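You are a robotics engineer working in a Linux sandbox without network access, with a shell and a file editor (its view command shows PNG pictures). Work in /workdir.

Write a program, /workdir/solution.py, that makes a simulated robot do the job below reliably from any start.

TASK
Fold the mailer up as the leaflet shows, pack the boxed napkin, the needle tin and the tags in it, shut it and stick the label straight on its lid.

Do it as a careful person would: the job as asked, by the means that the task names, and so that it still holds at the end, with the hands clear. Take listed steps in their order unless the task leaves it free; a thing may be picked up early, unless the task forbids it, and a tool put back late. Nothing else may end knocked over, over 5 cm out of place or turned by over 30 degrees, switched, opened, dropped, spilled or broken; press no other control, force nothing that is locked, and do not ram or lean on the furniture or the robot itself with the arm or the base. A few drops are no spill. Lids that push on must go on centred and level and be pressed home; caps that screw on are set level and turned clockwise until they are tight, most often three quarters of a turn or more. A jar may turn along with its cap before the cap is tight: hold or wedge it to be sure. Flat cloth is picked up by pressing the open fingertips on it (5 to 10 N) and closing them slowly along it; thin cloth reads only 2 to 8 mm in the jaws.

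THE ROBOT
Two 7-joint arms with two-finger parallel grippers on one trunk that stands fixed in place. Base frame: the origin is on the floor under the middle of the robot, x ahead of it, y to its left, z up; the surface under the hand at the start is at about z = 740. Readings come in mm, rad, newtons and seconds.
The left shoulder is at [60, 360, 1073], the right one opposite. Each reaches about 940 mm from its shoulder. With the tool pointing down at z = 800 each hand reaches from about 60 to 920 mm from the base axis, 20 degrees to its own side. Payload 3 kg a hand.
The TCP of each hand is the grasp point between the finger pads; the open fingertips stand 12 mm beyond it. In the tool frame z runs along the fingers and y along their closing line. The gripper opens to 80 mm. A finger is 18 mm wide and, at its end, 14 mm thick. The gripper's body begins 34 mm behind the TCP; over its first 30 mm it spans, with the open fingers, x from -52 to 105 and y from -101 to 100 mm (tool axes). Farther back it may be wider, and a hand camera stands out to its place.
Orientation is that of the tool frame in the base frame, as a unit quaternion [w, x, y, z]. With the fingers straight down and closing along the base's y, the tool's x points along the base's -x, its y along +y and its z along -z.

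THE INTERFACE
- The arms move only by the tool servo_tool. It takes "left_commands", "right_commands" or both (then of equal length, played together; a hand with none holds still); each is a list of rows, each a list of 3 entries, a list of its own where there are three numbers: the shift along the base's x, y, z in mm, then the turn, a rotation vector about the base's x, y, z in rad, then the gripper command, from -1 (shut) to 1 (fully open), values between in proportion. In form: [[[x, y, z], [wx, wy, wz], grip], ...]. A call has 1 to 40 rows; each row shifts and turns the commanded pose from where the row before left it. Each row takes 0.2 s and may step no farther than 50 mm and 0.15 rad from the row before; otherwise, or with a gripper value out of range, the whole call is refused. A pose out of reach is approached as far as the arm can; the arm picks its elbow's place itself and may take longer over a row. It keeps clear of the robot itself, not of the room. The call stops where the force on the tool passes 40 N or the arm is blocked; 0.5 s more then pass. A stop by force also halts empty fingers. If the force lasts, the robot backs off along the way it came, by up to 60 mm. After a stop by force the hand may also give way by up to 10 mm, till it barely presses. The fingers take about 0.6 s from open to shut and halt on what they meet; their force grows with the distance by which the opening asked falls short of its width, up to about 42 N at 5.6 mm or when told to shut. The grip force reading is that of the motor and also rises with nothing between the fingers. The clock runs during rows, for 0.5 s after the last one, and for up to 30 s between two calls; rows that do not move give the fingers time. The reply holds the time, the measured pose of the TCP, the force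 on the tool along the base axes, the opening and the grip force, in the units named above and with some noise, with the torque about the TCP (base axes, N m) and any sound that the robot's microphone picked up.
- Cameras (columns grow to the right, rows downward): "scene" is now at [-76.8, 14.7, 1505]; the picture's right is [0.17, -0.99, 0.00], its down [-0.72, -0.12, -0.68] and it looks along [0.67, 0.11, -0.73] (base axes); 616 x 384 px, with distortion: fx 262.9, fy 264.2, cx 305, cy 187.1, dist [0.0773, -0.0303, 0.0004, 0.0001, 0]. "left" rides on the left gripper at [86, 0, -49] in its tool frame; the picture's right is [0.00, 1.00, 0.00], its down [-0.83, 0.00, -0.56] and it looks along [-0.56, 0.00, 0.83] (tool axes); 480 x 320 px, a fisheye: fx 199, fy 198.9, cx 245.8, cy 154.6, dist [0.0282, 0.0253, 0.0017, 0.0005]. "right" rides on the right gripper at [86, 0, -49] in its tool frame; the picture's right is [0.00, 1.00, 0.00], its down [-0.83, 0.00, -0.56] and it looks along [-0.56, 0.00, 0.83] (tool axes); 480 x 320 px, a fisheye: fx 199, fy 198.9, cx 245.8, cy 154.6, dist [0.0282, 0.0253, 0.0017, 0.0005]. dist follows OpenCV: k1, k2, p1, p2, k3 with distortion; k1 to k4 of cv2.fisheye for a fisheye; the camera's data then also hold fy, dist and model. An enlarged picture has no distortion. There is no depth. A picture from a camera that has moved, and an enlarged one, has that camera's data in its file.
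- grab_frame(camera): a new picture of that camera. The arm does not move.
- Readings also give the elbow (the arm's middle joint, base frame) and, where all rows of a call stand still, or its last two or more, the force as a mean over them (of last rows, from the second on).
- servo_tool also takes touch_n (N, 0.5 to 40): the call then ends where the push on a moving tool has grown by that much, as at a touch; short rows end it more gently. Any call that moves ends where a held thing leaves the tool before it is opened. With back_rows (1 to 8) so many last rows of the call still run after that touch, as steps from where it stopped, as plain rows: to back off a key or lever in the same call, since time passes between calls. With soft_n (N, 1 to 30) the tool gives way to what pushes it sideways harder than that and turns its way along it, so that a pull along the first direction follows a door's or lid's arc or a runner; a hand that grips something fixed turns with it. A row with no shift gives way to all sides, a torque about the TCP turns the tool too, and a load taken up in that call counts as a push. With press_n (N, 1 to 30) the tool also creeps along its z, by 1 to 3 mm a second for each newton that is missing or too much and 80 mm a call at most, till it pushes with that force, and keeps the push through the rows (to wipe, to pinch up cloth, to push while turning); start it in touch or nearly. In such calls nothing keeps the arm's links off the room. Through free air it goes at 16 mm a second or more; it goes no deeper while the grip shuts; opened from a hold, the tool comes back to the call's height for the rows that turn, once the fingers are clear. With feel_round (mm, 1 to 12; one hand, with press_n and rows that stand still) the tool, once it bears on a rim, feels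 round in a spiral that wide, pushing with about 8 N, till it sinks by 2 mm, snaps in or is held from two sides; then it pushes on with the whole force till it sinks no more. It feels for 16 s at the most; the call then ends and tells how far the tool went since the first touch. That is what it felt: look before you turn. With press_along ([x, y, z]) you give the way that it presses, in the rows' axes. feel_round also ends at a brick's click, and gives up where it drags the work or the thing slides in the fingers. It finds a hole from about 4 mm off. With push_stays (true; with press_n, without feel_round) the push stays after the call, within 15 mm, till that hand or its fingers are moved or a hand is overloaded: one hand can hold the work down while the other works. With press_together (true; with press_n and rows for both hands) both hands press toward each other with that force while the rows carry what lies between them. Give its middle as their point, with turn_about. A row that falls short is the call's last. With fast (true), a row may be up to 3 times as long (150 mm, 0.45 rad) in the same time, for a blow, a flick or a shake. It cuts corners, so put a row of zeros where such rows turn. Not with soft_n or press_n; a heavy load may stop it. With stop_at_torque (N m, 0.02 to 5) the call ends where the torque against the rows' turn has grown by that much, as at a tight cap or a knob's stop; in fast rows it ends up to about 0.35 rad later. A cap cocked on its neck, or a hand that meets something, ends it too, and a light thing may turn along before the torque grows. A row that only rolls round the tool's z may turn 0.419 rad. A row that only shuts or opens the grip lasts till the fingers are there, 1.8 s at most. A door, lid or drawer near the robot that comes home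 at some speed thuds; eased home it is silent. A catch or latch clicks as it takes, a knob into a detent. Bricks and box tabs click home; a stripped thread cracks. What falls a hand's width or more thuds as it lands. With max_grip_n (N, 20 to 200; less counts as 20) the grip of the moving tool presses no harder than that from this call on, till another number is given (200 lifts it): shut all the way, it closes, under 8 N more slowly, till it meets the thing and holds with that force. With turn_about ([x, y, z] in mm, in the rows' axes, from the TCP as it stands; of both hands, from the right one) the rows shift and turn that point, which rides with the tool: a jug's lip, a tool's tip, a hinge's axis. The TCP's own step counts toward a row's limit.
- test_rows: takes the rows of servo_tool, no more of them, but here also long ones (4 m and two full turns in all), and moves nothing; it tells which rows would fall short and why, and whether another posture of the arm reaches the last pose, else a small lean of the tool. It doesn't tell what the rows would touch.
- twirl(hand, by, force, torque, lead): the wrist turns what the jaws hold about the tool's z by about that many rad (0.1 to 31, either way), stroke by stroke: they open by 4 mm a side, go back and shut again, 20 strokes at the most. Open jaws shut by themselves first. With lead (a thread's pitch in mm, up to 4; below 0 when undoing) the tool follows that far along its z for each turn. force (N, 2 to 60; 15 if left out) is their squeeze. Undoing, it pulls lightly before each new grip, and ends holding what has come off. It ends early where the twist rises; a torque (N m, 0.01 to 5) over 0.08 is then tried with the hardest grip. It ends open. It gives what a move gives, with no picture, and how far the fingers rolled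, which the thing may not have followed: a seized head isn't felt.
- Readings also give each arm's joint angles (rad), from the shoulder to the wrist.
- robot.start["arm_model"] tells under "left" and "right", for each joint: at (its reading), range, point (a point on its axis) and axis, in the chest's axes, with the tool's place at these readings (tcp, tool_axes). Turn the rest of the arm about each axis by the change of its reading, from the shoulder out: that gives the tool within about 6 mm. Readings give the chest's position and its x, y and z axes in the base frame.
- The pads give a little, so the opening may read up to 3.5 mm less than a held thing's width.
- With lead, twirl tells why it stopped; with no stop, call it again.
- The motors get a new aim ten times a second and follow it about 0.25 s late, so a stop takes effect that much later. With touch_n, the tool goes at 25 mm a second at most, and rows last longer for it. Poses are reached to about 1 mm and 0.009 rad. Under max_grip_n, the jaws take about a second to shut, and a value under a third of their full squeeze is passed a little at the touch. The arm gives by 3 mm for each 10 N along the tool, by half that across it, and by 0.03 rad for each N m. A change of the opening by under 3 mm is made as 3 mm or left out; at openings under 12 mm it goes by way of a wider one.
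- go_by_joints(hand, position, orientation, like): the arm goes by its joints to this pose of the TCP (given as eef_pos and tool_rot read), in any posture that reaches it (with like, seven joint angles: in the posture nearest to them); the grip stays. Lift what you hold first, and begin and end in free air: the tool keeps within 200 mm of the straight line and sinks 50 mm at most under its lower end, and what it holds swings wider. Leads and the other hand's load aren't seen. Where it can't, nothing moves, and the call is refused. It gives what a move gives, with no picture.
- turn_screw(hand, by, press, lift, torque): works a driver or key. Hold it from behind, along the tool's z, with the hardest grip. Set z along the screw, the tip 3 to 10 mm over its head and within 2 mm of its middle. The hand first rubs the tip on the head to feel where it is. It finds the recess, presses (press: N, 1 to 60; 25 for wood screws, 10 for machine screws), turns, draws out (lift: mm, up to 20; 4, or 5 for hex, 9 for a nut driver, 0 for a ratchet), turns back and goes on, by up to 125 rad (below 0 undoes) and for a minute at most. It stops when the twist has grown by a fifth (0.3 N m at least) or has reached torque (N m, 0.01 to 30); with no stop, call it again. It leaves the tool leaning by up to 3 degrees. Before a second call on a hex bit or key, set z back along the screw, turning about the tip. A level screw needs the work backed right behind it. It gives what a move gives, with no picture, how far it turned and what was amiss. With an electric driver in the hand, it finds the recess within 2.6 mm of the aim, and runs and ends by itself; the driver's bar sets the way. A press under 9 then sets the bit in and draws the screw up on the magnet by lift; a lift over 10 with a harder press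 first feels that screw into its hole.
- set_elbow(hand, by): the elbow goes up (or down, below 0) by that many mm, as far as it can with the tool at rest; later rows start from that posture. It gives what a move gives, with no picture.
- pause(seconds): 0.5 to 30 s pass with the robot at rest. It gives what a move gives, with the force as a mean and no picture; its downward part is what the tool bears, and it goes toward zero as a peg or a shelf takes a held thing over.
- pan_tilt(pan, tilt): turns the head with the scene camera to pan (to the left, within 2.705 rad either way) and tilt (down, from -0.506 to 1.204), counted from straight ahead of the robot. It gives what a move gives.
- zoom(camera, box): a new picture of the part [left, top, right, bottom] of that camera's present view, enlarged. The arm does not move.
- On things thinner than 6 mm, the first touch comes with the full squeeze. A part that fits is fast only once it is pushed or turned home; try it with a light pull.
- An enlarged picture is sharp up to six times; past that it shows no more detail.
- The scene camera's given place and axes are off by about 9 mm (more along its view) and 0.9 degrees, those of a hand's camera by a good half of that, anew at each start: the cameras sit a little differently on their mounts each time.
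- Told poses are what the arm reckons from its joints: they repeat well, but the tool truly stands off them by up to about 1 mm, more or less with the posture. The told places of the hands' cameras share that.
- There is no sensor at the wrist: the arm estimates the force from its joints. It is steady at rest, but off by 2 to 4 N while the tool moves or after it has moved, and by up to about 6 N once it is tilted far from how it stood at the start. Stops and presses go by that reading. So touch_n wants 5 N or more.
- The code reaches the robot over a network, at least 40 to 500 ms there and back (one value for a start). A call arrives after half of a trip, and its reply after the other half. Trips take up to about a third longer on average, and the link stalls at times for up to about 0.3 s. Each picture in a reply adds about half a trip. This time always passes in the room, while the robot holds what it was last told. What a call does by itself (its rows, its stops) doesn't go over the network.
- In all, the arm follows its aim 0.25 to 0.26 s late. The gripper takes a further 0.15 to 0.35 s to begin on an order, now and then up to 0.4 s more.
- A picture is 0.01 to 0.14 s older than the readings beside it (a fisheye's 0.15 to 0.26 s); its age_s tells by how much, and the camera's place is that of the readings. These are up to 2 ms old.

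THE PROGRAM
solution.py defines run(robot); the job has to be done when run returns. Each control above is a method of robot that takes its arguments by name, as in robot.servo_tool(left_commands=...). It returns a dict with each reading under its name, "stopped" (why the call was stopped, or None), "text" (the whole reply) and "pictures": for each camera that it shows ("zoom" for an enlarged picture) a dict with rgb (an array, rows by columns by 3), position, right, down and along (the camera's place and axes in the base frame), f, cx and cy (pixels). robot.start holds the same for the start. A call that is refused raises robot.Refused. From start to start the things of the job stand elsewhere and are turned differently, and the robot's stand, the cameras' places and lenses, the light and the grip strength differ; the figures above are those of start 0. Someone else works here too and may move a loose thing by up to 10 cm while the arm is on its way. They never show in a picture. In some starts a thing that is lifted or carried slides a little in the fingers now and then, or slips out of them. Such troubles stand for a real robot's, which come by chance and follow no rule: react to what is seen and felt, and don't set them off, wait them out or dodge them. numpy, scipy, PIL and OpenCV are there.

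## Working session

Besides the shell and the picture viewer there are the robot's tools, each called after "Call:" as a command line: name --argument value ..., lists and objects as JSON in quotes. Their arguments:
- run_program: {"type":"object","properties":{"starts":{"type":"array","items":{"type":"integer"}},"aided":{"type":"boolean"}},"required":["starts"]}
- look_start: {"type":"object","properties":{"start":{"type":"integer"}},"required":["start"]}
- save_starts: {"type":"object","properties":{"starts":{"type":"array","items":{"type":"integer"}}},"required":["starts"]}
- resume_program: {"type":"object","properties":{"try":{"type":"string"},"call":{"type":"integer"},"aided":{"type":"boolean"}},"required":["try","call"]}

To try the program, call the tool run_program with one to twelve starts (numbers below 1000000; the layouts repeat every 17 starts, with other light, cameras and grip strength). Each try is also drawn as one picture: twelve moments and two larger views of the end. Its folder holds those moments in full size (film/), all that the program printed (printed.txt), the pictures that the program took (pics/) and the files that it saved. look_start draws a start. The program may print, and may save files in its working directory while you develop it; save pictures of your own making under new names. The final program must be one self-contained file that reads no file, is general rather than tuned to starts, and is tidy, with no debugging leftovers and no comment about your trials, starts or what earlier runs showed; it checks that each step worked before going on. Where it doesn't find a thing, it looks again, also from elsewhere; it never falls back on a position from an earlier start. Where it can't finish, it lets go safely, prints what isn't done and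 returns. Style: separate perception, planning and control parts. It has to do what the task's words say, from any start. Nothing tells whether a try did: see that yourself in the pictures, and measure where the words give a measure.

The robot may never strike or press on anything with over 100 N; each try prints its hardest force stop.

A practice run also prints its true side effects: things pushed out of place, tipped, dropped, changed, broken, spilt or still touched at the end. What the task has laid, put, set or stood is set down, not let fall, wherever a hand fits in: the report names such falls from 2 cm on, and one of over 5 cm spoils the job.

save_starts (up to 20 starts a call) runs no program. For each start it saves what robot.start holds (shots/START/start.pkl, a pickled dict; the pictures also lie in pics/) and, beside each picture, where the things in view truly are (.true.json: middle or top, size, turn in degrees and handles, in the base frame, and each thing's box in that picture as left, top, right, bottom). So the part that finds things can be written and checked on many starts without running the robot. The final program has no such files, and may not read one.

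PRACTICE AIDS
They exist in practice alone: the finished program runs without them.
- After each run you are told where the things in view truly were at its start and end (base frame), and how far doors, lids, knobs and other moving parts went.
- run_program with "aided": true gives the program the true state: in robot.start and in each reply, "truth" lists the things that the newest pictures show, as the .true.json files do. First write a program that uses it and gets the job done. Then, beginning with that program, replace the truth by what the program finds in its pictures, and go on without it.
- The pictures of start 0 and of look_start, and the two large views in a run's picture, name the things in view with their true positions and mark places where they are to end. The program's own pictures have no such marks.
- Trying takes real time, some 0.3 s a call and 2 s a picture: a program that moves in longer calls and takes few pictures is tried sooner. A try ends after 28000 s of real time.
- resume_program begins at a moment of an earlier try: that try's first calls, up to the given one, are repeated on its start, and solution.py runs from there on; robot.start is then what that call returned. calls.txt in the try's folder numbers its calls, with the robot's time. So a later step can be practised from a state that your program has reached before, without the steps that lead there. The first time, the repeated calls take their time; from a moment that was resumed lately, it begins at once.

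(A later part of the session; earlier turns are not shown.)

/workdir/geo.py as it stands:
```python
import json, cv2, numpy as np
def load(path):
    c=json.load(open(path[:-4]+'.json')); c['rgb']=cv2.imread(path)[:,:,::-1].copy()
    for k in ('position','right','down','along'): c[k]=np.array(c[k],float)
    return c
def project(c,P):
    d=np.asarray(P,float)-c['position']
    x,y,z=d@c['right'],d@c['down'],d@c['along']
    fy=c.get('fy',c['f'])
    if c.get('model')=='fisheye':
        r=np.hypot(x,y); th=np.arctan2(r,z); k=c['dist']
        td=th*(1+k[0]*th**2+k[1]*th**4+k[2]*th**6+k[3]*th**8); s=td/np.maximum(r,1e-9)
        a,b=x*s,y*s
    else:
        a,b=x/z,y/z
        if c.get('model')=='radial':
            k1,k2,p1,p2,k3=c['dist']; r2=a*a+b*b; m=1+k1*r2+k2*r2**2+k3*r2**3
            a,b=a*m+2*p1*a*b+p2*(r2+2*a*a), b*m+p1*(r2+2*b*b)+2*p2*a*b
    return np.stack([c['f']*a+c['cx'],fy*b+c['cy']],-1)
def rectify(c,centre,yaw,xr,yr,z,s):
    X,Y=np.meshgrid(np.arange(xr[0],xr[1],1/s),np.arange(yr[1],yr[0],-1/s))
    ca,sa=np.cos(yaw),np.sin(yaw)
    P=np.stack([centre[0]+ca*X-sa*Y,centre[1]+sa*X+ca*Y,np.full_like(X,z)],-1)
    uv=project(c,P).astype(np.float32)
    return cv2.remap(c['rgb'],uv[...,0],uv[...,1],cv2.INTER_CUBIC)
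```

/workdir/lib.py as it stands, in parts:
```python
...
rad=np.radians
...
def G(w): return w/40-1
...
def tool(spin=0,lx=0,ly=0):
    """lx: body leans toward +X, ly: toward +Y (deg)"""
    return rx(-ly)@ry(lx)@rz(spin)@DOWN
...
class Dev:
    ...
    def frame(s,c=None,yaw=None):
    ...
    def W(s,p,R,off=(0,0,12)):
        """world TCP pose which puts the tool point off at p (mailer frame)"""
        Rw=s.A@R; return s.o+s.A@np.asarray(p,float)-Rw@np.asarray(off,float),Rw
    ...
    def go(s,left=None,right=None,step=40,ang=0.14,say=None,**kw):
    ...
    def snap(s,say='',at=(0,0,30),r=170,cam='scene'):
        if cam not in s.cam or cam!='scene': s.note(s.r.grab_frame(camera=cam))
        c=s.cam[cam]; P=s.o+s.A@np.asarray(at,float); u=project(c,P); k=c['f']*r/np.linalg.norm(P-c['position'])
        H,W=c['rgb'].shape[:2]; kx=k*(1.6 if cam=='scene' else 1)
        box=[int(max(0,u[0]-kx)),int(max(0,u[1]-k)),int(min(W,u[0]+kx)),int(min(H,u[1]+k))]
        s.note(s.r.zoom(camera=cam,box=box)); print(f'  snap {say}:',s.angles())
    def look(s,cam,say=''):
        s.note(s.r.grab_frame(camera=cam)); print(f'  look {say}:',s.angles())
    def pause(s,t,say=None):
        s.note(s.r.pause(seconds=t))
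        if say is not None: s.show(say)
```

```bash
cd /workdir; cat > solution.py <<'EOF'
import sys; sys.path.insert(0,'/workdir')
from lib import *
def run(robot):
    d=Dev(robot); d.frame()
    RL=tool(0,-10,35)
    RL=tool(-90,-25,0)
    d.go(left=[d.W([-45,0,60],RL)+(G(64),),d.W([-45,0,10],RL)],say='above base')
    d.go(left=d.W([-45,0,-3],RL),step=2,say='touch base')
    X=45
    RR=tool(0,0,0)
    d.go(right=[d.W([X+30,-135,200],RR)+(-1,),d.W([X,-135,20],RR)],say='right above')
    d.go(right=d.W([X,-135,0.],RR),step=4,say='touch table')
    d.look('right')
    for y in (-125,-122):
        d.go(right=d.W([X,y,0],RR),say=f'y{y}')
    r=65-2.5
    def P(a,r): return [X,-51.5-8-r*np.cos(rad(a)),r*np.sin(rad(a))]
    for a in (5,10,15,20,30,40,50,60):
        d.go(right=d.W(P(a,r-a/60*4),RR),step=3,say=f'a{a}')
    d.snap()
    def Q(a,h=45): return [X,-51.5-8-h/np.tan(rad(a))-1.5/np.sin(rad(a)),h]
    d.go(right=d.W(Q(60,35),RR),step=5,say='slide')
    for a in (75,90,75,60,45):
        d.go(right=d.W(Q(a,35),RR),step=5,say=f'q{a}')
    d.go(right=d.W([X,-130,10],RR),step=5,say=f'off')
    d.pause(3,'wait')
    d.snap()
EOF
```

```text
(no output)
```

Call:
run_program --starts '[10]' --aided true

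```text
start 10: the program ran to its end; ended at 35 s after 25 calls; force stops 0; side effects: mailer is still touched; picture: runs/007_start10/film.png
truly, at the start (base frame, mm): mailer middle [453.0, 136.0, 741.0], turned -86.0 degrees; boxed napkin middle [512.0, -239.0, 754.0], turned -173.0 degrees; mailer inside top [457.0, 136.0, 743.0], turned -86.0 degrees; needle tin middle [553.0, -155.0, 754.0], turned -180.0 degrees; tags middle [457.0, -163.0, 754.0], turned -171.0 degrees; label middle [521.0, -334.0, 821.0], turned -175.0 degrees; mailer back wall middle [537.0, 142.0, 741.0], turned to -0.0 degrees (shut 90.0, open 0.0); mailer lid middle [619.0, 149.0, 741.0], turned to -0.0 degrees (shut 90.0, open 0.0); label feeder middle [525.0, -379.0, 783.0], turned -175.0 degrees; mailer left lid wing middle [611.0, 249.0, 741.0], turned to 0.0 degrees (shut 90.0, open 0.0); mailer left back ear middle [527.0, 250.0, 741.0], turned to 0.0 degrees (shut 90.0, open 0.0); mailer right lid wing middle [626.0, 48.0, 741.0], turned to 0.0 degrees (shut 90.0, open 0.0); mailer right back ear middle [544.0, 35.0, 741.0], turned to 0.0 degrees (shut 90.0, open 0.0); mailer tuck flap middle [698.0, 155.0, 741.0], turned to -0.0 degrees (shut 90.0, open 0.0); mailer left outer wall middle [444.0, 257.0, 741.0], turned to -0.0 degrees (shut 90.0, open 0.0); mailer right outer wall middle [462.0, 15.0, 741.0], turned to -0.0 degrees (shut 90.0, open 0.0)
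truly, at the end (base frame, mm): mailer middle [454.0, 136.0, 741.0], turned -85.0 degrees; boxed napkin middle [512.0, -239.0, 754.0], turned -173.0 degrees; mailer inside top [458.0, 136.0, 743.0], turned -85.0 degrees; needle tin middle [553.0, -155.0, 754.0], turned -180.0 degrees; tags middle [457.0, -163.0, 754.0], turned -171.0 degrees; label middle [521.0, -334.0, 821.0], turned -175.0 degrees; mailer front wall middle [371.0, 129.0, 741.0], turned to 0.0 degrees (shut 90.0, open 0.0); mailer left outer wall middle [444.0, 256.0, 742.0], turned to 0.1 degrees (shut 90.0, open 0.0); mailer right front ear middle [380.0, 22.0, 742.0], turned to 0.0 degrees (shut 90.0, open 0.0); mailer back wall middle [538.0, 143.0, 741.0], turned to 0.0 degrees (shut 90.0, open 0.0); mailer left back ear middle [528.0, 250.0, 742.0], turned to 0.0 degrees (shut 90.0, open 0.0); mailer left front ear middle [363.0, 237.0, 742.0], turned to 0.0 degrees (shut 90.0, open 0.0); mailer left wall top middle [442.0, 292.0, 742.0], turned to -0.0 degrees (shut 90.0, open 0.0); mailer left inner wall middle [439.0, 327.0, 742.0], turned to -0.0 degrees (shut 90.0, open 0.0); mailer right outer wall middle [464.0, 15.0, 741.0], turned to 0.0 degrees (shut 90.0, open 0.0); mailer left lid wing middle [612.0, 250.0, 741.0], turned to 0.0 degrees (shut 90.0, open 0.0)
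truly, parts that move: mailer back wall turns from 90 (shut) to 0 (open) degrees: -0 at the start, -0 to -0 on the way, 0 at the end; mailer lid turns from 90 (shut) to 0 (open) degrees: -0 at the start, -0 to -0 on the way, -0 at the end; mailer left lid wing turns from 90 (shut) to 0 (open) degrees: 0 at the start, 0 to 0 on the way, 0 at the end; mailer left back ear turns from 90 (shut) to 0 (open) degrees: 0 at the start, 0 to 0 on the way, 0 at the end; mailer right lid wing turns from 90 (shut) to 0 (open) degrees: 0 at the start, 0 to 0 on the way, 0 at the end; mailer right back ear turns from 90 (shut) to 0 (open) degrees: 0 at the start, 0 to 0 on the way, 0 at the end; mailer tuck flap turns from 90 (shut) to 0 (open) degrees: -0 at the start, -0 to -0 on the way, -0 at the end; mailer left outer wall turns from 90 (shut) to 0 (open) degrees: -0 at the start, -0 to 0.1 on the way, 0.1 at the end
0/16 |  M[ 0.  -0.1  1. ] yaw-86 tilt0
  look :  M[ 0.  -0.1  1. ] yaw-86 tilt0
y-125          t=12 | r tip[  44.6 -125.8    0.8] lag[-0.4 -0.8  0.8] F[-0.7 -1.4  2.3] w0.0/15 |  M[ 0.  -0.1  1. ] yaw-86 tilt0
y-122          t=13 | r tip[  45.1 -124.5    0.8] lag[ 0.1 -2.5  0.8] F[-0.1 -6.6  2.5] w0.0/16 |  M[ 0.  -0.1  1. ] yaw-86 tilt0
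a5             t=14 | r tip[  44.9 -124.4    4.9] lag[-0.2 -3.  -0.5] F[-0.1 -4.6 -2.4] w0.0/15 | F=3 M[ 0.  -0.1  1. ] yaw-86 tilt0
a10            t=15 | r tip[  45.2 -123.6    9.8] lag[ 0.2 -3.2 -0.9] F[-2.  -5.3 -1. ] w0.0/15 | F=6 M[0.1 0.9 1. ] yaw-85 tilt0
a15            t=16 | r tip[  45.1 -119.9   16.9] lag[ 0. -1.  1.] F[-0.6 -2.  -1.7] w0.0/16 |  M[0.1 0.9 1. ] yaw-85 tilt0
a20            t=17 | r tip[  45.  -118.1   21.1] lag[-0.  -1.1  0.2] F[-1.7 -3.2 -1. ] w0.0/16 |  M[0.1 0.9 1. ] yaw-85 tilt0
a30            t=18 | r tip[  44.6 -112.7   31.5] lag[-0.4 -0.9  1.2] F[-0.8 -2.2  0.4] w0.0/16 |  M[0.1 0.9 1. ] yaw-85 tilt0
a40            t=19 | r tip[  45.4 -105.9   39. ] lag[ 0.4 -0.6  0.5] F[-0.9 -2.2 -0.6] w0.0/16 |  M[0.1 0.9 1. ] yaw-85 tilt0
a50            t=21 | r tip[ 44.9 -98.4  46. ] lag[-0.1 -0.9  0.7] F[-0.4 -2.7  0. ] w0.0/16 |  M[0.1 0.9 1. ] yaw-85 tilt0
a60            t=22 | r tip[ 45.4 -90.2  51.2] lag[ 0.4 -1.5  0.5] F[-1.5 -2.8 -1.6] w0.0/16 |  M[0.1 0.9 1. ] yaw-85 tilt0
  snap :  M[0.1 0.9 1. ] yaw-85 tilt0
slide          t=24 | r tip[ 45.2 -82.6  36.2] lag[ 0.2 -1.2  1.2] F[-0.9 -1.9  0.8] w0.0/16 |  M[0.1 0.9 1. ] yaw-85 tilt0
q75            t=25 | r tip[ 45.4 -71.5  35.6] lag[ 0.4 -1.1  0.6] F[-1.1 -2.8  0.1] w0.0/15 |  M[0.1 0.9 1. ] yaw-85 tilt0
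q90            t=26 | r tip[ 45.6 -61.9  35.8] lag[ 0.6 -0.9  0.8] F[ 1.  -3.3  0.6] w0.0/16 |  M[0.1 0.9 1. ] yaw-85 tilt0
q75            t=27 | r tip[ 45.2 -71.6  35.6] lag[ 0.2 -1.2  0.6] F[-0.6  0.   0.5] w0.0/16 |  M[0.1 0.9 1. ] yaw-85 tilt0
q60            t=28 | r tip[ 44.9 -82.3  36.1] lag[-0.1 -0.9  1.1] F[-1.6  0.2 -1.9] w0.0/16 |  M[0.1 0.9 1. ] yaw-85 tilt0
q45            t=29 | r tip[ 45.5 -97.3  35.7] lag[ 0.4 -0.7  0.7] F[ 0.1 -0.6 -1.4] w0.0/16 |  M[0.1 0.9 1. ] yaw-85 tilt0
off            t=31 | r tip[  45.5 -131.6   10.1] lag[ 0.5 -1.7  0.1] F[ 0.9 -0.7 -0.2] w0.0/16 |  M[0.1 0.9 1. ] yaw-85 tilt0
wait           t=35 | l tip[-44.7   1.2   6.4] lag[0.3 1.2 9.4] F[-0.5 -4.  28.3] w63.7/1 | r tip[  45.4 -131.6   10.2] lag[ 0.4 -1.7  0.2] F[ 0.7 -0.6 -0.3] w0.0/16 |  M[0.1 0.9 1. ] yaw-85 tilt0
  snap :  M[0.1 0.9 1. ] yaw-85 tilt0
```

```bash
cd /workdir; cat > solution.py <<'EOF'
import sys; sys.path.insert(0,'/workdir')
from lib import *
def run(robot):
    d=Dev(robot); d.frame()
    X=-35
    # spin -90: camera on -X side; tool y = ?
    def pose(a,w,Yi,z):
        R=tool(-90,0,a); s=np.sign(R[1,1])
        return d.W([X,Yi,z],R,off=(0,s*w/2,12))+(G(w),)
    d.go(left=[pose(2,78,-42,60),pose(2,78,-42,10)],say='above')
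    d.go(left=pose(2,78,-42,-1),step=2,say='press')
    d.look('left')
    d.go(left=pose(2,74,-42,-1),say='close74')
    d.go(left=pose(2,70,-42,-1),say='close70')
    for a in (5,10,15,20,25):
        d.go(left=pose(a,70,-42,-1+12*np.sin(rad(a))),ang=0.03,say=f'a{a}')
    d.look('left')
    d.snap()
    d.go(left=pose(25,64,-42,4),say='close')
    d.go(left=pose(25,80,-42,4),say='open')
    d.go(left=pose(25,80,-42,30),say='up')
    d.pause(2,'wait')
EOF
```

```text
(no output)
```

Call:
run_program --starts '[10]' --aided true

```text
start 10: the program ran to its end; ended at 19 s after 16 calls; force stops 0; side effects: none; picture: runs/008_start10/film.png
truly, at the start (base frame, mm): mailer middle [453.0, 136.0, 741.0], turned -86.0 degrees; boxed napkin middle [512.0, -239.0, 754.0], turned -173.0 degrees; mailer inside top [457.0, 136.0, 743.0], turned -86.0 degrees; needle tin middle [553.0, -155.0, 754.0], turned -180.0 degrees; tags middle [457.0, -163.0, 754.0], turned -171.0 degrees; label middle [521.0, -334.0, 821.0], turned -175.0 degrees; mailer back wall middle [537.0, 142.0, 741.0], turned to -0.0 degrees (shut 90.0, open 0.0); mailer lid middle [619.0, 149.0, 741.0], turned to -0.0 degrees (shut 90.0, open 0.0); label feeder middle [525.0, -379.0, 783.0], turned -175.0 degrees; mailer left lid wing middle [611.0, 249.0, 741.0], turned to 0.0 degrees (shut 90.0, open 0.0); mailer left back ear middle [527.0, 250.0, 741.0], turned to 0.0 degrees (shut 90.0, open 0.0); mailer right lid wing middle [626.0, 48.0, 741.0], turned to 0.0 degrees (shut 90.0, open 0.0); mailer right back ear middle [544.0, 35.0, 741.0], turned to 0.0 degrees (shut 90.0, open 0.0); mailer tuck flap middle [698.0, 155.0, 741.0], turned to -0.0 degrees (shut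 90.0, open 0.0); mailer left outer wall middle [444.0, 257.0, 741.0], turned to -0.0 degrees (shut 90.0, open 0.0); mailer right outer wall middle [462.0, 15.0, 741.0], turned to -0.0 degrees (shut 90.0, open 0.0)
truly, at the end (base frame, mm): mailer middle [452.0, 135.0, 742.0], turned -86.0 degrees; boxed napkin middle [512.0, -239.0, 754.0], turned -173.0 degrees; mailer inside top [456.0, 136.0, 743.0], turned -86.0 degrees; needle tin middle [553.0, -155.0, 754.0], turned -180.0 degrees; tags middle [457.0, -163.0, 754.0], turned -171.0 degrees; label middle [521.0, -334.0, 821.0], turned -175.0 degrees; mailer front wall middle [369.0, 129.0, 742.0], turned to 0.2 degrees (shut 90.0, open 0.0); mailer left front ear middle [362.0, 236.0, 742.0], turned to 0.0 degrees (shut 90.0, open 0.0); mailer left outer wall middle [443.0, 256.0, 742.0], turned to 0.2 degrees (shut 90.0, open 0.0); mailer left wall top middle [440.0, 292.0, 742.0], turned to -0.0 degrees (shut 90.0, open 0.0); mailer right front ear middle [378.0, 22.0, 742.0], turned to 0.0 degrees (shut 90.0, open 0.0); mailer back wall middle [536.0, 142.0, 742.0], turned to 0.0 degrees (shut 90.0, open 0.0); mailer left back ear middle [526.0, 249.0, 742.0], turned to 0.0 degrees (shut 90.0, open 0.0); mailer left inner wall middle [438.0, 327.0, 742.0], turned to -0.0 degrees (shut 90.0, open 0.0); mailer right outer wall middle [461.0, 15.0, 742.0], turned to 0.0 degrees (shut 90.0, open 0.0); mailer right wall top middle [464.0, -21.0, 742.0], turned to -0.0 degrees (shut 90.0, open 0.0)
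truly, parts that move: mailer back wall turns from 90 (shut) to 0 (open) degrees: -0 at the start, -0 to -0 on the way, 0 at the end; mailer lid turns from 90 (shut) to 0 (open) degrees: -0 at the start, -0 to -0 on the way, -0 at the end; mailer left lid wing turns from 90 (shut) to 0 (open) degrees: 0 at the start, 0 to 0 on the way, 0 at the end; mailer left back ear turns from 90 (shut) to 0 (open) degrees: 0 at the start, 0 to 0 on the way, 0 at the end; mailer right lid wing turns from 90 (shut) to 0 (open) degrees: 0 at the start, 0 to 0 on the way, 0 at the end; mailer right back ear turns from 90 (shut) to 0 (open) degrees: 0 at the start, 0 to 0 on the way, 0 at the end; mailer tuck flap turns from 90 (shut) to 0 (open) degrees: -0 at the start, -0 to -0 on the way, -0 at the end; mailer left outer wall turns from 90 (shut) to 0 (open) degrees: -0 at the start, -0 to 0.2 on the way, 0.2 at the end
  frame [453.1 136. ] -85.68
above          t=3 | l tip[-35.5 -81.7  10.9] lag[-0.5 -0.7 -0.5] F[ 1.3 -0.9  1. ] w80.0/0 |  M[ 0.  -0.1  1. ] yaw-86 tilt0
press          t=5 | l tip[-34.6 -80.9   4.2] lag[ 0.4 -0.   3.8] F[-1.2 -3.1 10.2] w79.6/0 |  M[ 0.  -0.1  1. ] yaw-86 tilt0
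  look :  M[ 0.  -0.1  1. ] yaw-86 tilt0
close74        t=6 | l tip[-35.  -78.7   3.8] lag[0.  0.1 3.5] F[ 0.2 -2.7 11.1] w73.4/0 |  M[ 0.  -0.1  1. ] yaw-86 tilt0
close70        t=8 | l tip[-35.  -76.8   4. ] lag[-0.   0.   3.8] F[ 0.5 -4.8 11.8] w69.5/0 |  M[ 0.  -0.1  1. ] yaw-86 tilt0
a5             t=8 | l tip[-35.  -76.7   6. ] lag[-0.1 -0.   2.9] F[-1.3 -1.5  7.4] w69.9/0 |  M[ 0.  -0.1  1. ] yaw-86 tilt0
a10            t=10 | l tip[-34.7 -75.9  10.4] lag[0.3 0.4 3.2] F[-1.8 -2.8  8.9] w69.7/0 |  M[ 0.  -0.1  1. ] yaw-86 tilt0
a15            t=11 | l tip[-34.7 -75.   14.7] lag[0.2 0.6 3.5] F[ 0.2 -3.4 10.1] w69.5/0 |  M[ 0.  -0.1  1. ] yaw-86 tilt0
a20            t=12 | l tip[-34.4 -73.7  18.3] lag[0.6 1.  3.2] F[-1.  -3.1  9.3] w69.2/0 |  M[ 0.  -0.1  1. ] yaw-86 tilt0
a25            t=13 | l tip[-34.8 -72.5  22.2] lag[0.2 1.1 3.4] F[-0.1 -2.4  9.1] w69.5/0 |  M[ 0.  -0.1  1. ] yaw-86 tilt0
  look :  M[ 0.  -0.1  1. ] yaw-86 tilt0
  snap :  M[ 0.  -0.1  1. ] yaw-86 tilt0
close          t=14 | l tip[-34.5 -70.3  20.9] lag[0.4 0.6 3.4] F[ 2.  -5.6 11.2] w62.8/0 |  M[ 1.  -1.1  1. ] yaw-86 tilt0
open           t=16 | l tip[-34.7 -78.2  24.2] lag[ 0.2 -0.1  3.3] F[ 1.8 -5.5 11.4] w78.2/0 |  M[ 1.  -1.1  1. ] yaw-86 tilt0
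up             t=16 | l tip[-34.9 -78.5  46.4] lag[ 0.  -0.3 -0.5] F[ 1.7 -0.9 -0.7] w79.8/0 |  M[ 1.  -1.1  2. ] yaw-86 tilt0
wait           t=19 | l tip[-34.9 -78.5  46.6] lag[ 0.  -0.3 -0.3] F[ 1.7 -1.  -0.6] w79.8/0 | r tip[477.1   2.1 289.5] lag[ 0.3 -0.1  0. ] F[-1.  -2.3  0.3] w80.0/0 |  M[ 1.  -1.1  2. ] yaw-86 tilt0
```

```bash
cd /workdir; sed -i 's/pose(2,/pose(-2,/g; s/for a in (5,10,15,20,25)/for a in (0,3,6,10,15,20,25)/' solution.py
```

```text
(no output)
```

Call:
run_program --starts '[10]' --aided true

```text
start 10: the program ran to its end; ended at 21 s after 18 calls; force stops 0; side effects: none; picture: runs/009_start10/film.png
truly, at the start (base frame, mm): mailer middle [453.0, 136.0, 741.0], turned -86.0 degrees; boxed napkin middle [512.0, -239.0, 754.0], turned -173.0 degrees; mailer inside top [457.0, 136.0, 743.0], turned -86.0 degrees; needle tin middle [553.0, -155.0, 754.0], turned -180.0 degrees; tags middle [457.0, -163.0, 754.0], turned -171.0 degrees; label middle [521.0, -334.0, 821.0], turned -175.0 degrees; mailer back wall middle [537.0, 142.0, 741.0], turned to -0.0 degrees (shut 90.0, open 0.0); mailer lid middle [619.0, 149.0, 741.0], turned to -0.0 degrees (shut 90.0, open 0.0); label feeder middle [525.0, -379.0, 783.0], turned -175.0 degrees; mailer left lid wing middle [611.0, 249.0, 741.0], turned to 0.0 degrees (shut 90.0, open 0.0); mailer left back ear middle [527.0, 250.0, 741.0], turned to 0.0 degrees (shut 90.0, open 0.0); mailer right lid wing middle [626.0, 48.0, 741.0], turned to 0.0 degrees (shut 90.0, open 0.0); mailer right back ear middle [544.0, 35.0, 741.0], turned to 0.0 degrees (shut 90.0, open 0.0); mailer tuck flap middle [698.0, 155.0, 741.0], turned to -0.0 degrees (shut 90.0,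 open 0.0); mailer left outer wall middle [444.0, 257.0, 741.0], turned to -0.0 degrees (shut 90.0, open 0.0); mailer right outer wall middle [462.0, 15.0, 741.0], turned to -0.0 degrees (shut 90.0, open 0.0)
truly, at the end (base frame, mm): mailer middle [458.0, 136.0, 742.0], turned -86.0 degrees; boxed napkin middle [512.0, -239.0, 754.0], turned -173.0 degrees; mailer inside top [462.0, 136.0, 743.0], turned -86.0 degrees; needle tin middle [553.0, -155.0, 754.0], turned -180.0 degrees; tags middle [457.0, -163.0, 754.0], turned -171.0 degrees; label middle [521.0, -334.0, 821.0], turned -175.0 degrees; mailer front wall middle [374.0, 129.0, 742.0], turned to 1.2 degrees (shut 90.0, open 0.0); mailer left front ear middle [367.0, 236.0, 742.0], turned to 0.0 degrees (shut 90.0, open 0.0); mailer left outer wall middle [449.0, 256.0, 742.0], turned to 0.3 degrees (shut 90.0, open 0.0); mailer right front ear middle [384.0, 22.0, 742.0], turned to 0.0 degrees (shut 90.0, open 0.0); mailer left wall top middle [446.0, 292.0, 742.0], turned to -0.0 degrees (shut 90.0, open 0.0); mailer back wall middle [542.0, 142.0, 742.0], turned to -0.0 degrees (shut 90.0, open 0.0); mailer left inner wall middle [443.0, 327.0, 742.0], turned to -0.0 degrees (shut 90.0, open 0.0); mailer right outer wall middle [467.0, 15.0, 742.0], turned to 0.0 degrees (shut 90.0, open 0.0); mailer left back ear middle [532.0, 249.0, 742.0], turned to 0.0 degrees (shut 90.0, open 0.0); mailer right wall top middle [470.0, -21.0, 742.0], turned to -0.0 degrees (shut 90.0, open 0.0)
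truly, parts that move: mailer back wall turns from 90 (shut) to 0 (open) degrees: -0 at the start, -0 to -0 on the way, -0 at the end; mailer lid turns from 90 (shut) to 0 (open) degrees: -0 at the start, -0 to -0 on the way, -0 at the end; mailer left lid wing turns from 90 (shut) to 0 (open) degrees: 0 at the start, 0 to 0 on the way, 0 at the end; mailer left back ear turns from 90 (shut) to 0 (open) degrees: 0 at the start, 0 to 0 on the way, 0 at the end; mailer right lid wing turns from 90 (shut) to 0 (open) degrees: 0 at the start, 0 to 0 on the way, 0 at the end; mailer right back ear turns from 90 (shut) to 0 (open) degrees: 0 at the start, 0 to 0 on the way, 0 at the end; mailer tuck flap turns from 90 (shut) to 0 (open) degrees: -0 at the start, -0 to -0 on the way, -0 at the end; mailer left outer wall turns from 90 (shut) to 0 (open) degrees: -0 at the start, -0 to 0.3 on the way, 0.3 at the end
  frame [453.1 136. ] -85.68
above          t=3 | l tip[-35.4 -80.3   9.1] lag[-0.4  0.7  0.5] F[ 0.6 -0.6  1.1] w80.0/0 |  M[ 0.  -0.1  1. ] yaw-86 tilt0
press          t=5 | l tip[-35.1 -80.1   1.9] lag[-0.1  0.9  4.3] F[-1.3 -2.7 13.2] w80.0/0 |  M[ 0.  -0.1  1. ] yaw-86 tilt0
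  look :  M[ 0.  -0.1  1. ] yaw-86 tilt0
close74        t=6 | l tip[-34.9 -79.1   1.8] lag[ 0.1 -0.1  4.1] F[ 0.3 -3.7 13.2] w74.3/1 |  M[ 1.  -0.1  1. ] yaw-86 tilt0
close70        t=8 | l tip[-34.9 -77.5   1.9] lag[ 0.1 -0.5  4.1] F[ 1.6 -6.1 12.5] w70.8/1 |  M[1.3 3.8 1. ] yaw-86 tilt0
a0             t=8 | l tip[-34.4 -76.2   2.8] lag[0.6 0.7 3.8] F[ 1.4 -1.1  4.8] w70.6/1 | F=1 M[0.4 4.9 1. ] yaw-86 tilt0
a3             t=9 | l tip[-34.8 -76.    5. ] lag[0.2 0.9 3.6] F[ 0.5 -0.9  6.5] w70.2/0 | F=1 M[0.4 4.9 1. ] yaw-86 tilt0
a6             t=10 | l tip[-34.8 -75.4   7.3] lag[0.2 1.3 3.4] F[-0.6 -2.1  6.6] w69.9/0 | F=1 M[0.4 4.9 1. ] yaw-86 tilt0
a10            t=12 | l tip[-34.4 -74.9  10.3] lag[0.6 1.4 3.1] F[-0.7 -2.8  7.1] w69.9/0 | F=1 M[0.4 4.9 1. ] yaw-86 tilt0
a15            t=13 | l tip[-34.7 -74.2  14.4] lag[0.3 1.4 3.2] F[-0.2 -2.7  8.1] w69.7/0 | F=1 M[1.4 4.8 1. ] yaw-86 tilt0
a20            t=14 | l tip[-34.7 -73.   18.4] lag[0.2 1.7 3.3] F[ 1.4 -2.9  9.2] w69.7/0 | F=1 M[1.4 4.8 1. ] yaw-86 tilt0
a25            t=15 | l tip[-34.7 -71.   22.2] lag[0.3 2.5 3.5] F[ 2.1 -1.  10.9] w69.5/0 | F=1 M[1.4 4.8 1. ] yaw-86 tilt0
  look : F=1 M[1.4 4.8 1. ] yaw-86 tilt0
  snap : F=1 M[1.4 4.8 1. ] yaw-86 tilt0
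close          t=16 | l tip[-34.4 -69.1  21.1] lag[0.6 1.8 3.6] F[ 0.5 -2.1 11.8] w63.2/0 | F=1 M[1.4 4.8 1. ] yaw-86 tilt0
open           t=18 | l tip[-34.6 -78.4  23.8] lag[ 0.4 -0.3  2.9] F[ 1.2 -5.  12.9] w77.7/0 | F=1 M[1.3 3.8 1. ] yaw-86 tilt0
up             t=18 | l tip[-34.8 -77.8  47. ] lag[0.2 0.4 0.1] F[ 1.2 -0.5 -0.8] w80.0/0 | F=1 M[0.4 4.9 2. ] yaw-86 tilt0
wait           t=21 | l tip[-34.7 -77.8  47.3] lag[0.3 0.4 0.4] F[ 1.3 -0.5 -0.4] w80.0/0 | r tip[477.1   2.  289.5] lag[ 0.3 -0.2  0. ] F[-0.4 -1.   0.3] w80.0/0 | F=1 M[0.4 4.9 2. ] yaw-86 tilt0
```

```bash
cd /workdir; cat > solution.py <<'EOF'
import sys; sys.path.insert(0,'/workdir')
from lib import *
def run(robot):
    d=Dev(robot); d.frame()
    X=-35
    def pose(a,w,Yi,z):
        R=tool(-90,0,a); s=np.sign(R[1,1])
        return d.W([X,Yi,z],R,off=(0,s*w/2,12))+(G(w),)
    d.go(left=[pose(-1,80,-38,60),pose(-1,80,-38,10)],say='above')
    d.go(left=pose(-1,80,-38,-2),step=2,say='press')
    d.look('left')
    d.go(left=pose(-1,76,-38,-2),say='close76')
    d.go(left=pose(-1,72,-38,-2),say='close72')
    for a,w in ((1,72),(3,72),(6,68),(10,68),(15,68),(20,64),(25,64)):
        d.go(left=pose(a,w,-38,-2+12*np.sin(rad(a))),ang=0.03,say=f'a{a}')
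    d.look('left')
    d.snap()
    d.go(left=pose(25,60,-38,3),say='close')
    d.go(left=pose(25,80,-38,3),say='open')
    d.go(left=pose(25,80,-38,30),say='up')
    d.pause(2,'wait')
EOF
```

```text
(no output)
```

Call:
run_program --starts '[10]' --aided true

```text
start 10: the program ran to its end; ended at 22 s after 18 calls; force stops 1, the hardest at 40 N; side effects: none; picture: runs/010_start10/film.png
truly, at the start (base frame, mm): mailer middle [453.0, 136.0, 741.0], turned -86.0 degrees; boxed napkin middle [512.0, -239.0, 754.0], turned -173.0 degrees; mailer inside top [457.0, 136.0, 743.0], turned -86.0 degrees; needle tin middle [553.0, -155.0, 754.0], turned -180.0 degrees; tags middle [457.0, -163.0, 754.0], turned -171.0 degrees; label middle [521.0, -334.0, 821.0], turned -175.0 degrees; mailer back wall middle [537.0, 142.0, 741.0], turned to -0.0 degrees (shut 90.0, open 0.0); mailer lid middle [619.0, 149.0, 741.0], turned to -0.0 degrees (shut 90.0, open 0.0); label feeder middle [525.0, -379.0, 783.0], turned -175.0 degrees; mailer left lid wing middle [611.0, 249.0, 741.0], turned to 0.0 degrees (shut 90.0, open 0.0); mailer left back ear middle [527.0, 250.0, 741.0], turned to 0.0 degrees (shut 90.0, open 0.0); mailer right lid wing middle [626.0, 48.0, 741.0], turned to 0.0 degrees (shut 90.0, open 0.0); mailer right back ear middle [544.0, 35.0, 741.0], turned to 0.0 degrees (shut 90.0, open 0.0); mailer tuck flap middle [698.0, 155.0, 741.0], turned to -0.0 degrees (shut 90.0, open 0.0); mailer left outer wall middle [444.0, 257.0, 741.0], turned to -0.0 degrees (shut 90.0, open 0.0); mailer right outer wall middle [462.0, 15.0, 741.0], turned to -0.0 degrees (shut 90.0, open 0.0)
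truly, at the end (base frame, mm): mailer middle [462.0, 135.0, 741.0], turned -86.0 degrees; boxed napkin middle [512.0, -239.0, 754.0], turned -173.0 degrees; mailer inside top [466.0, 135.0, 743.0], turned -86.0 degrees; needle tin middle [553.0, -155.0, 754.0], turned -180.0 degrees; tags middle [457.0, -163.0, 754.0], turned -171.0 degrees; label middle [521.0, -334.0, 821.0], turned -175.0 degrees; mailer front wall middle [378.0, 129.0, 742.0], turned to 0.5 degrees (shut 90.0, open 0.0); mailer left front ear middle [372.0, 236.0, 742.0], turned to 0.1 degrees (shut 90.0, open 0.0); mailer left outer wall middle [454.0, 255.0, 742.0], turned to 0.2 degrees (shut 90.0, open 0.0); mailer right front ear middle [387.0, 22.0, 742.0], turned to 0.0 degrees (shut 90.0, open 0.0); mailer left wall top middle [451.0, 291.0, 742.0], turned to -0.0 degrees (shut 90.0, open 0.0); mailer back wall middle [546.0, 141.0, 741.0], turned to 0.0 degrees (shut 90.0, open 0.0); mailer left inner wall middle [449.0, 326.0, 742.0], turned to -0.0 degrees (shut 90.0, open 0.0); mailer right outer wall middle [470.0, 14.0, 742.0], turned to 0.0 degrees (shut 90.0, open 0.0); mailer left back ear middle [537.0, 248.0, 742.0], turned to 0.0 degrees (shut 90.0, open 0.0); mailer right wall top middle [473.0, -22.0, 742.0], turned to -0.0 degrees (shut 90.0, open 0.0)
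truly, parts that move: mailer back wall turns from 90 (shut) to 0 (open) degrees: -0 at the start, -0 to -0 on the way, 0 at the end; mailer lid turns from 90 (shut) to 0 (open) degrees: -0 at the start, -0 to -0 on the way, -0 at the end; mailer left lid wing turns from 90 (shut) to 0 (open) degrees: 0 at the start, 0 to 0 on the way, 0 at the end; mailer left back ear turns from 90 (shut) to 0 (open) degrees: 0 at the start, 0 to 0 on the way, 0 at the end; mailer right lid wing turns from 90 (shut) to 0 (open) degrees: 0 at the start, 0 to 0 on the way, 0 at the end; mailer right back ear turns from 90 (shut) to 0 (open) degrees: 0 at the start, 0 to 0 on the way, 0 at the end; mailer tuck flap turns from 90 (shut) to 0 (open) degrees: -0 at the start, -0 to -0 on the way, -0 at the end; mailer left outer wall turns from 90 (shut) to 0 (open) degrees: -0 at the start, -0 to 0.2 on the way, 0.2 at the end
  frame [453.1 136. ] -85.68
above          t=3 | l tip[-35.3 -77.5  10. ] lag[-0.4  0.5  0.7] F[ 0.6 -0.3  1. ] w80.0/0 |  M[ 0.  -0.1  1. ] yaw-86 tilt0
press          t=5 | l tip[-34.8 -77.1   1.9] lag[0.1 0.7 4.6] F[-1.8 -3.9 11. ] w79.1/0 |  M[ 0.  -0.1  1. ] yaw-86 tilt0
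  look :  M[ 0.  -0.1  1. ] yaw-86 tilt0
close76        t=6 | l tip[-34.5 -75.2   1.8] lag[0.5 0.6 4.5] F[-1.6 -4.3 12.1] w78.0/4 |  M[0.2 1.9 1. ] yaw-86 tilt0
close72        t=8 | l tip[-34.6 -73.8   1.9] lag[0.4 0.  4.5] F[ 0.1 -5.8 11.8] w74.3/4 |  M[1.4 4.8 1. ] yaw-86 tilt0
a1             t=8 | l tip[-34.4 -73.1   3.6] lag[0.6 0.8 4.8] F[-2.5 -4.6 10.7] w73.4/3 | F=2 M[1.5 5.8 1. ] yaw-86 tilt0
a3             t=9 | l tip[-34.4 -73.1   4.4] lag[0.6 0.6 3.9] F[ 1.3 -3.  10.3] w73.1/3 | F=4 M[1.5 5.8 1. ] yaw-86 tilt0
    ! ['stopped in row 2 (left hand): the force on the tool passed its limit at 40 N (the readings are from after the stop); the commanded pose is now the measured one']
a6             t=10 | l tip[-35.1 -72.5   6.1] lag[0. 0. 0.] F[ 0.9 -1.1  2. ] w67.9/0 | F=0 M[0.6 7.9 2. ] yaw-86 tilt0
a10            t=12 | l tip[-34.4 -71.3   9.4] lag[0.5 0.  3.4] F[-1.1 -6.1 11.5] w66.7/0 | F=0 M[1.7 8.8 1. ] yaw-86 tilt0
a15            t=13 | l tip[-34.  -70.1  13.6] lag[1.  0.6 3.7] F[-1.3 -6.9 12.1] w66.0/0 | F=0 M[1.7 8.8 1. ] yaw-86 tilt0
a20            t=15 | l tip[-33.6 -67.1  16.7] lag[1.4 0.8 3.7] F[-0.6 -6.6 14. ] w62.3/0 | F=0 M[1.7 8.8 1. ] yaw-86 tilt0
a25            t=16 | l tip[-33.7 -65.5  20.7] lag[1.3 1.3 4.1] F[ 0.7 -4.  13.8] w62.6/0 | F=0 M[1.7 8.8 1. ] yaw-86 tilt0
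  look : F=0 M[1.7 8.8 1. ] yaw-86 tilt0
  snap : F=0 M[1.7 8.8 1. ] yaw-86 tilt0
close          t=17 | l tip[-33.8 -63.3  19.7] lag[1.3 1.8 4. ] F[ 1.9 -2.6 14.1] w57.5/0 | F=0 M[1.7 8.8 1. ] yaw-86 tilt0
open           t=19 | l tip[-33.9 -73.1  23.3] lag[1.1 1.1 3.4] F[ 2.4 -5.6 16.3] w77.3/0 | F=0 M[1.7 8.8 1. ] yaw-86 tilt0
up             t=19 | l tip[-34.3 -73.7  45. ] lag[ 0.7  0.6 -1.9] F[ 1.7 -0.2 -0.7] w79.6/0 | F=0 M[1.7 8.8 1. ] yaw-86 tilt0
wait           t=22 | l tip[-34.3 -73.8  46.3] lag[ 0.7  0.5 -0.6] F[ 2.  -1.3 -0.3] w79.6/0 | r tip[476.8   2.3 289.5] lag[0. 0. 0.] F[-0.1 -1.7  1.2] w80.0/0 | F=0 M[1.7 8.8 1. ] yaw-86 tilt0
```

```bash
cd /workdir; python3 -c "
from geo import *
ims=[]
for s in range(17):
    c=load(f'shots/{s}/pics/000_scene.png')
    im=rectify(c,[0,0],np.radians(-90),[-900,700],[100,1250],740,0.28)[:,:,::-1].copy()
    im=np.clip(im*1.3,0,255).astype(np.uint8)
    for x in range(200,1250,200):
        cv2.line(im,(0,int((1250-x)*.28)),(448,int((1250-x)*.28)),(255,255,255),1); cv2.putText(im,str(x),(2,int((1250-x)*.28)-2),0,0.35,(0,255,255))
    for y in (-400,0,400,800):
        cv2.line(im,(int((900-y)*.28),0),(int((900-y)*.28),400),(255,255,255),1); cv2.putText(im,str(y),(int((900-y)*.28)+2,10),0,0.35,(0,255,255))
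    cv2.putText(im,str(s),(410,25),0,0.7,(0,0,255),2)
    ims.append(im)
ims.append(ims[0]*0)
for k in range(2):
    cv2.imwrite(f'view/all{k}.png',np.vstack([np.hstack(ims[k*9+i*3:k*9+i*3+3]) for i in range(3)]))
"
```

```text
(no output)
```

View /workdir/view/all0.png

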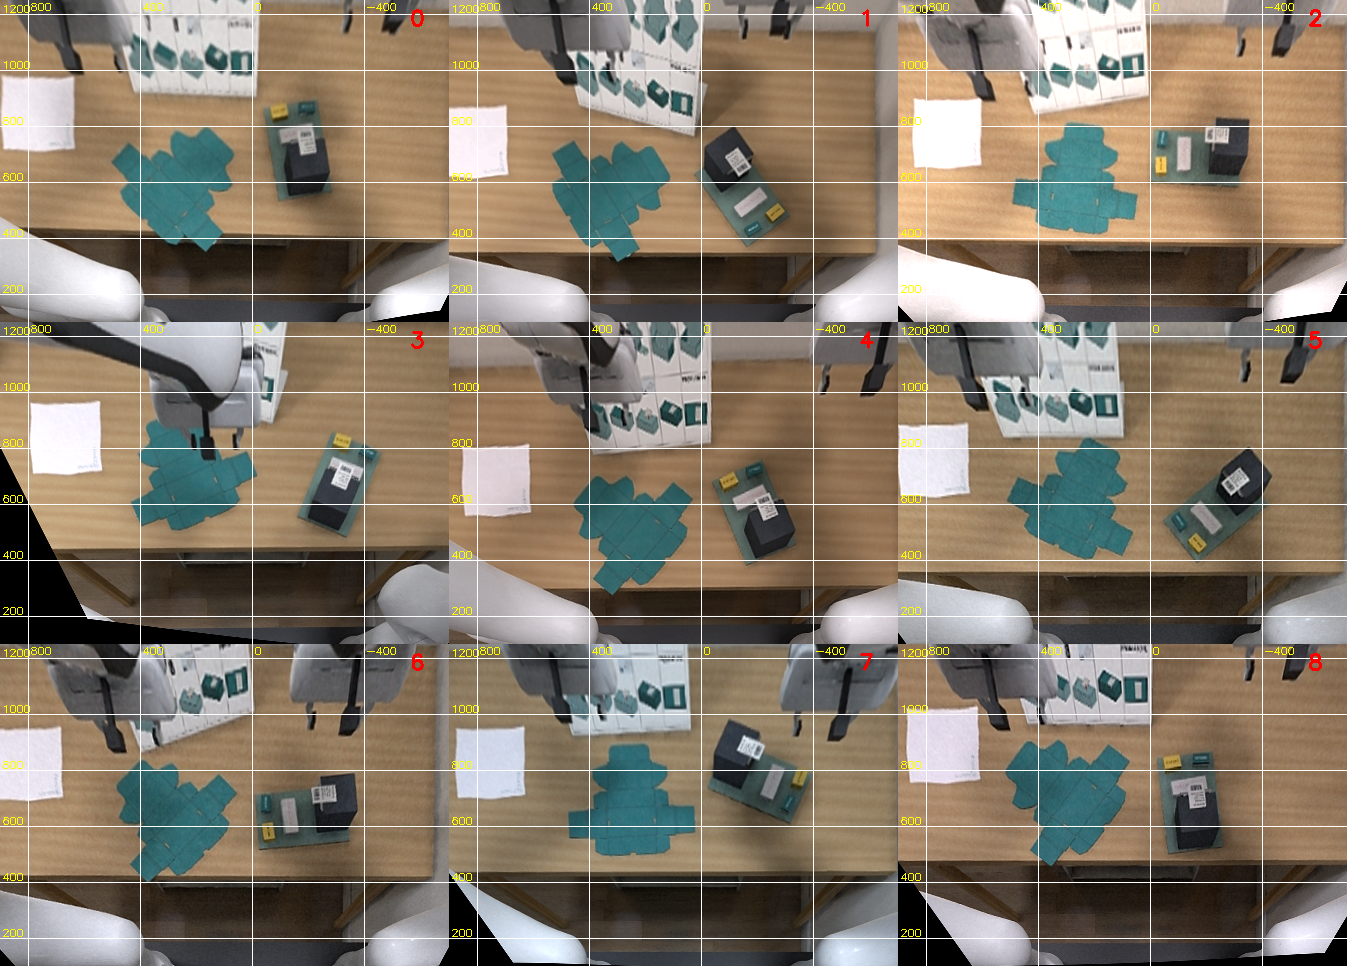

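View /workdir/view/all1.png

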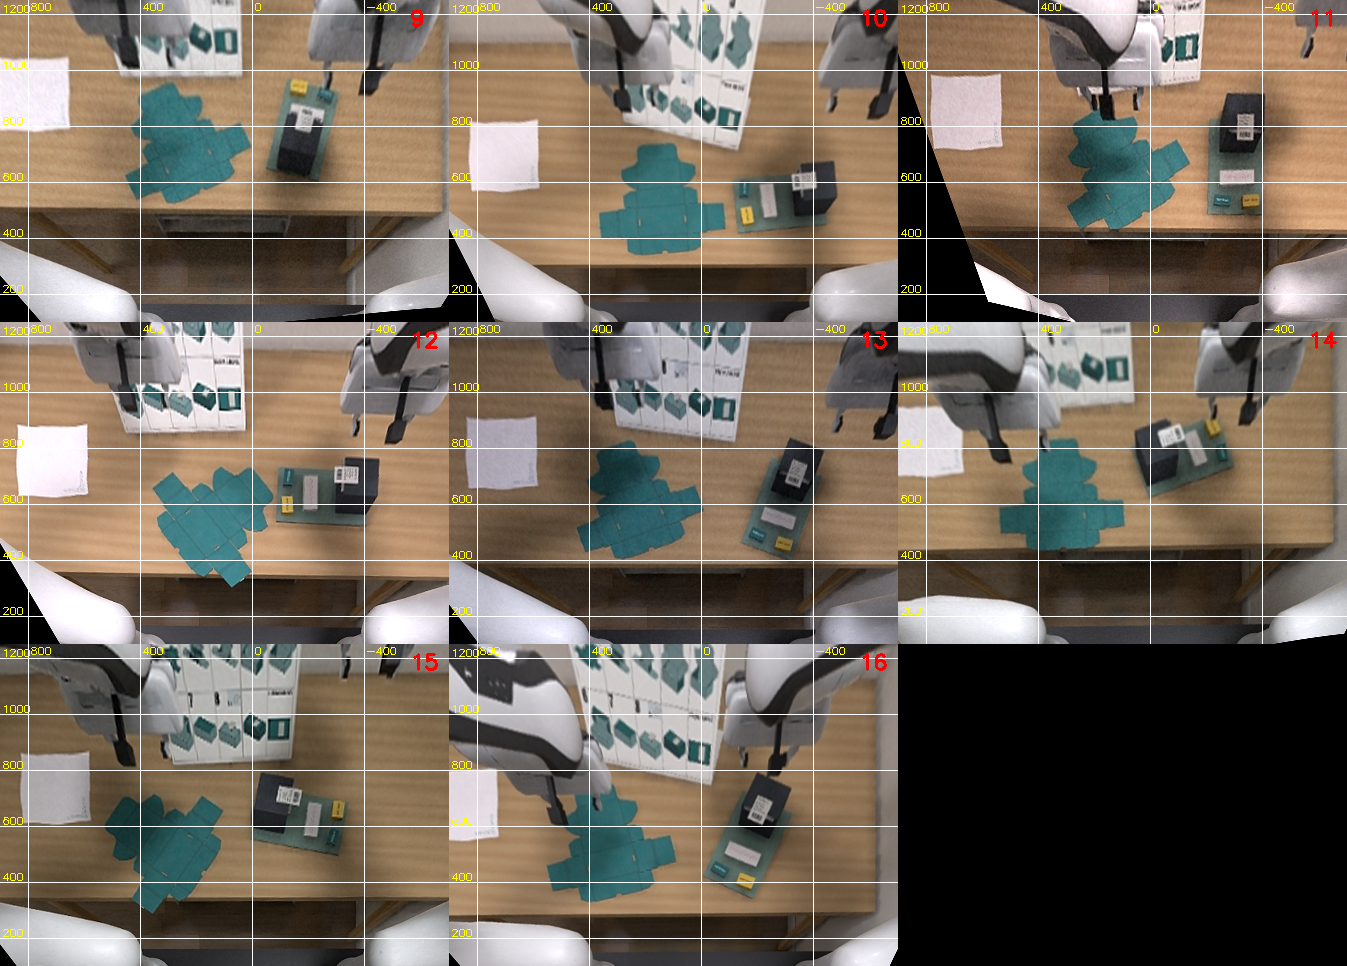

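```bash
cd /workdir; cat > solution.py <<'EOF'
import sys; sys.path.insert(0,'/workdir')
from lib import *
def run(robot):
    d=Dev(robot); d.frame()
    RL=tool(-90,0,0)
    d.go(left=[d.W([-30,0,60],RL)+(G(64),),d.W([-30,0,10],RL)],say='above base')
    d.go(left=d.W([-30,0,0],RL),step=2,say='touch base')
    d.frame([368,136],-90)
    d.go(left=d.W([-30,0,0],RL),step=10,say='drag')
    d.go(left=d.W([-30,0,20],RL),step=10,say='up')
    d.frame()
    RL=tool(-90,-25,0)
    d.go(left=d.W([-50,0,12],RL),say='above')
    d.go(left=d.W([-50,0,-1],RL),step=2,say='hold')
    X=50
    RR=tool(0,0,-30)
    d.go(right=[d.W([X+30,-145,200],RR)+(-1,),d.W([X,-145,20],RR),d.W([X,-135,-25],RR)],say='right above')
    d.snap()
    d.go(right=d.W([X,-105,-25],RR),step=5,say='under')
    d.go(right=d.W([X,-100,0],RR),step=5,say='lift')
    d.go(right=d.W([X,-95,10],RR),step=5,say='lift')
    d.snap()
    RR=tool(0,0,-20)
    def Q(a,h=40): return [X,-51.5-8-(h-1.5)/np.tan(rad(a))-1.5/np.sin(rad(a)),h]
    d.go(right=d.W(Q(45,25),RR),step=5,say='q45')
    d.go(right=d.W([X,-130,-5],RR),step=8,say='off')
    d.go(right=d.W(Q(30,10),RR),step=8,say='q30')
    for a in (60,75,90):
        d.go(right=d.W(Q(a,30),RR),step=5,say=f'q{a}')
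    d.pause(1,'F')
    d.go(right=d.W([X,-120,15],RR),step=8,say=f'off')
    d.pause(3,'wait')
    d.snap()
    for A in (110,130):
        d.go(right=[d.W(Q(45,25),RR),d.W(Q(90,40),RR),d.W(Q(A,40),RR)],step=8,say=f'q{A}')
        d.pause(1,'F')
        d.go(right=d.W([X,-120,25],RR),step=8,say=f'off')
        d.pause(3,'wait')
    d.pause(20,'wait')
    d.snap()
EOF
```

```text
(no output)
```

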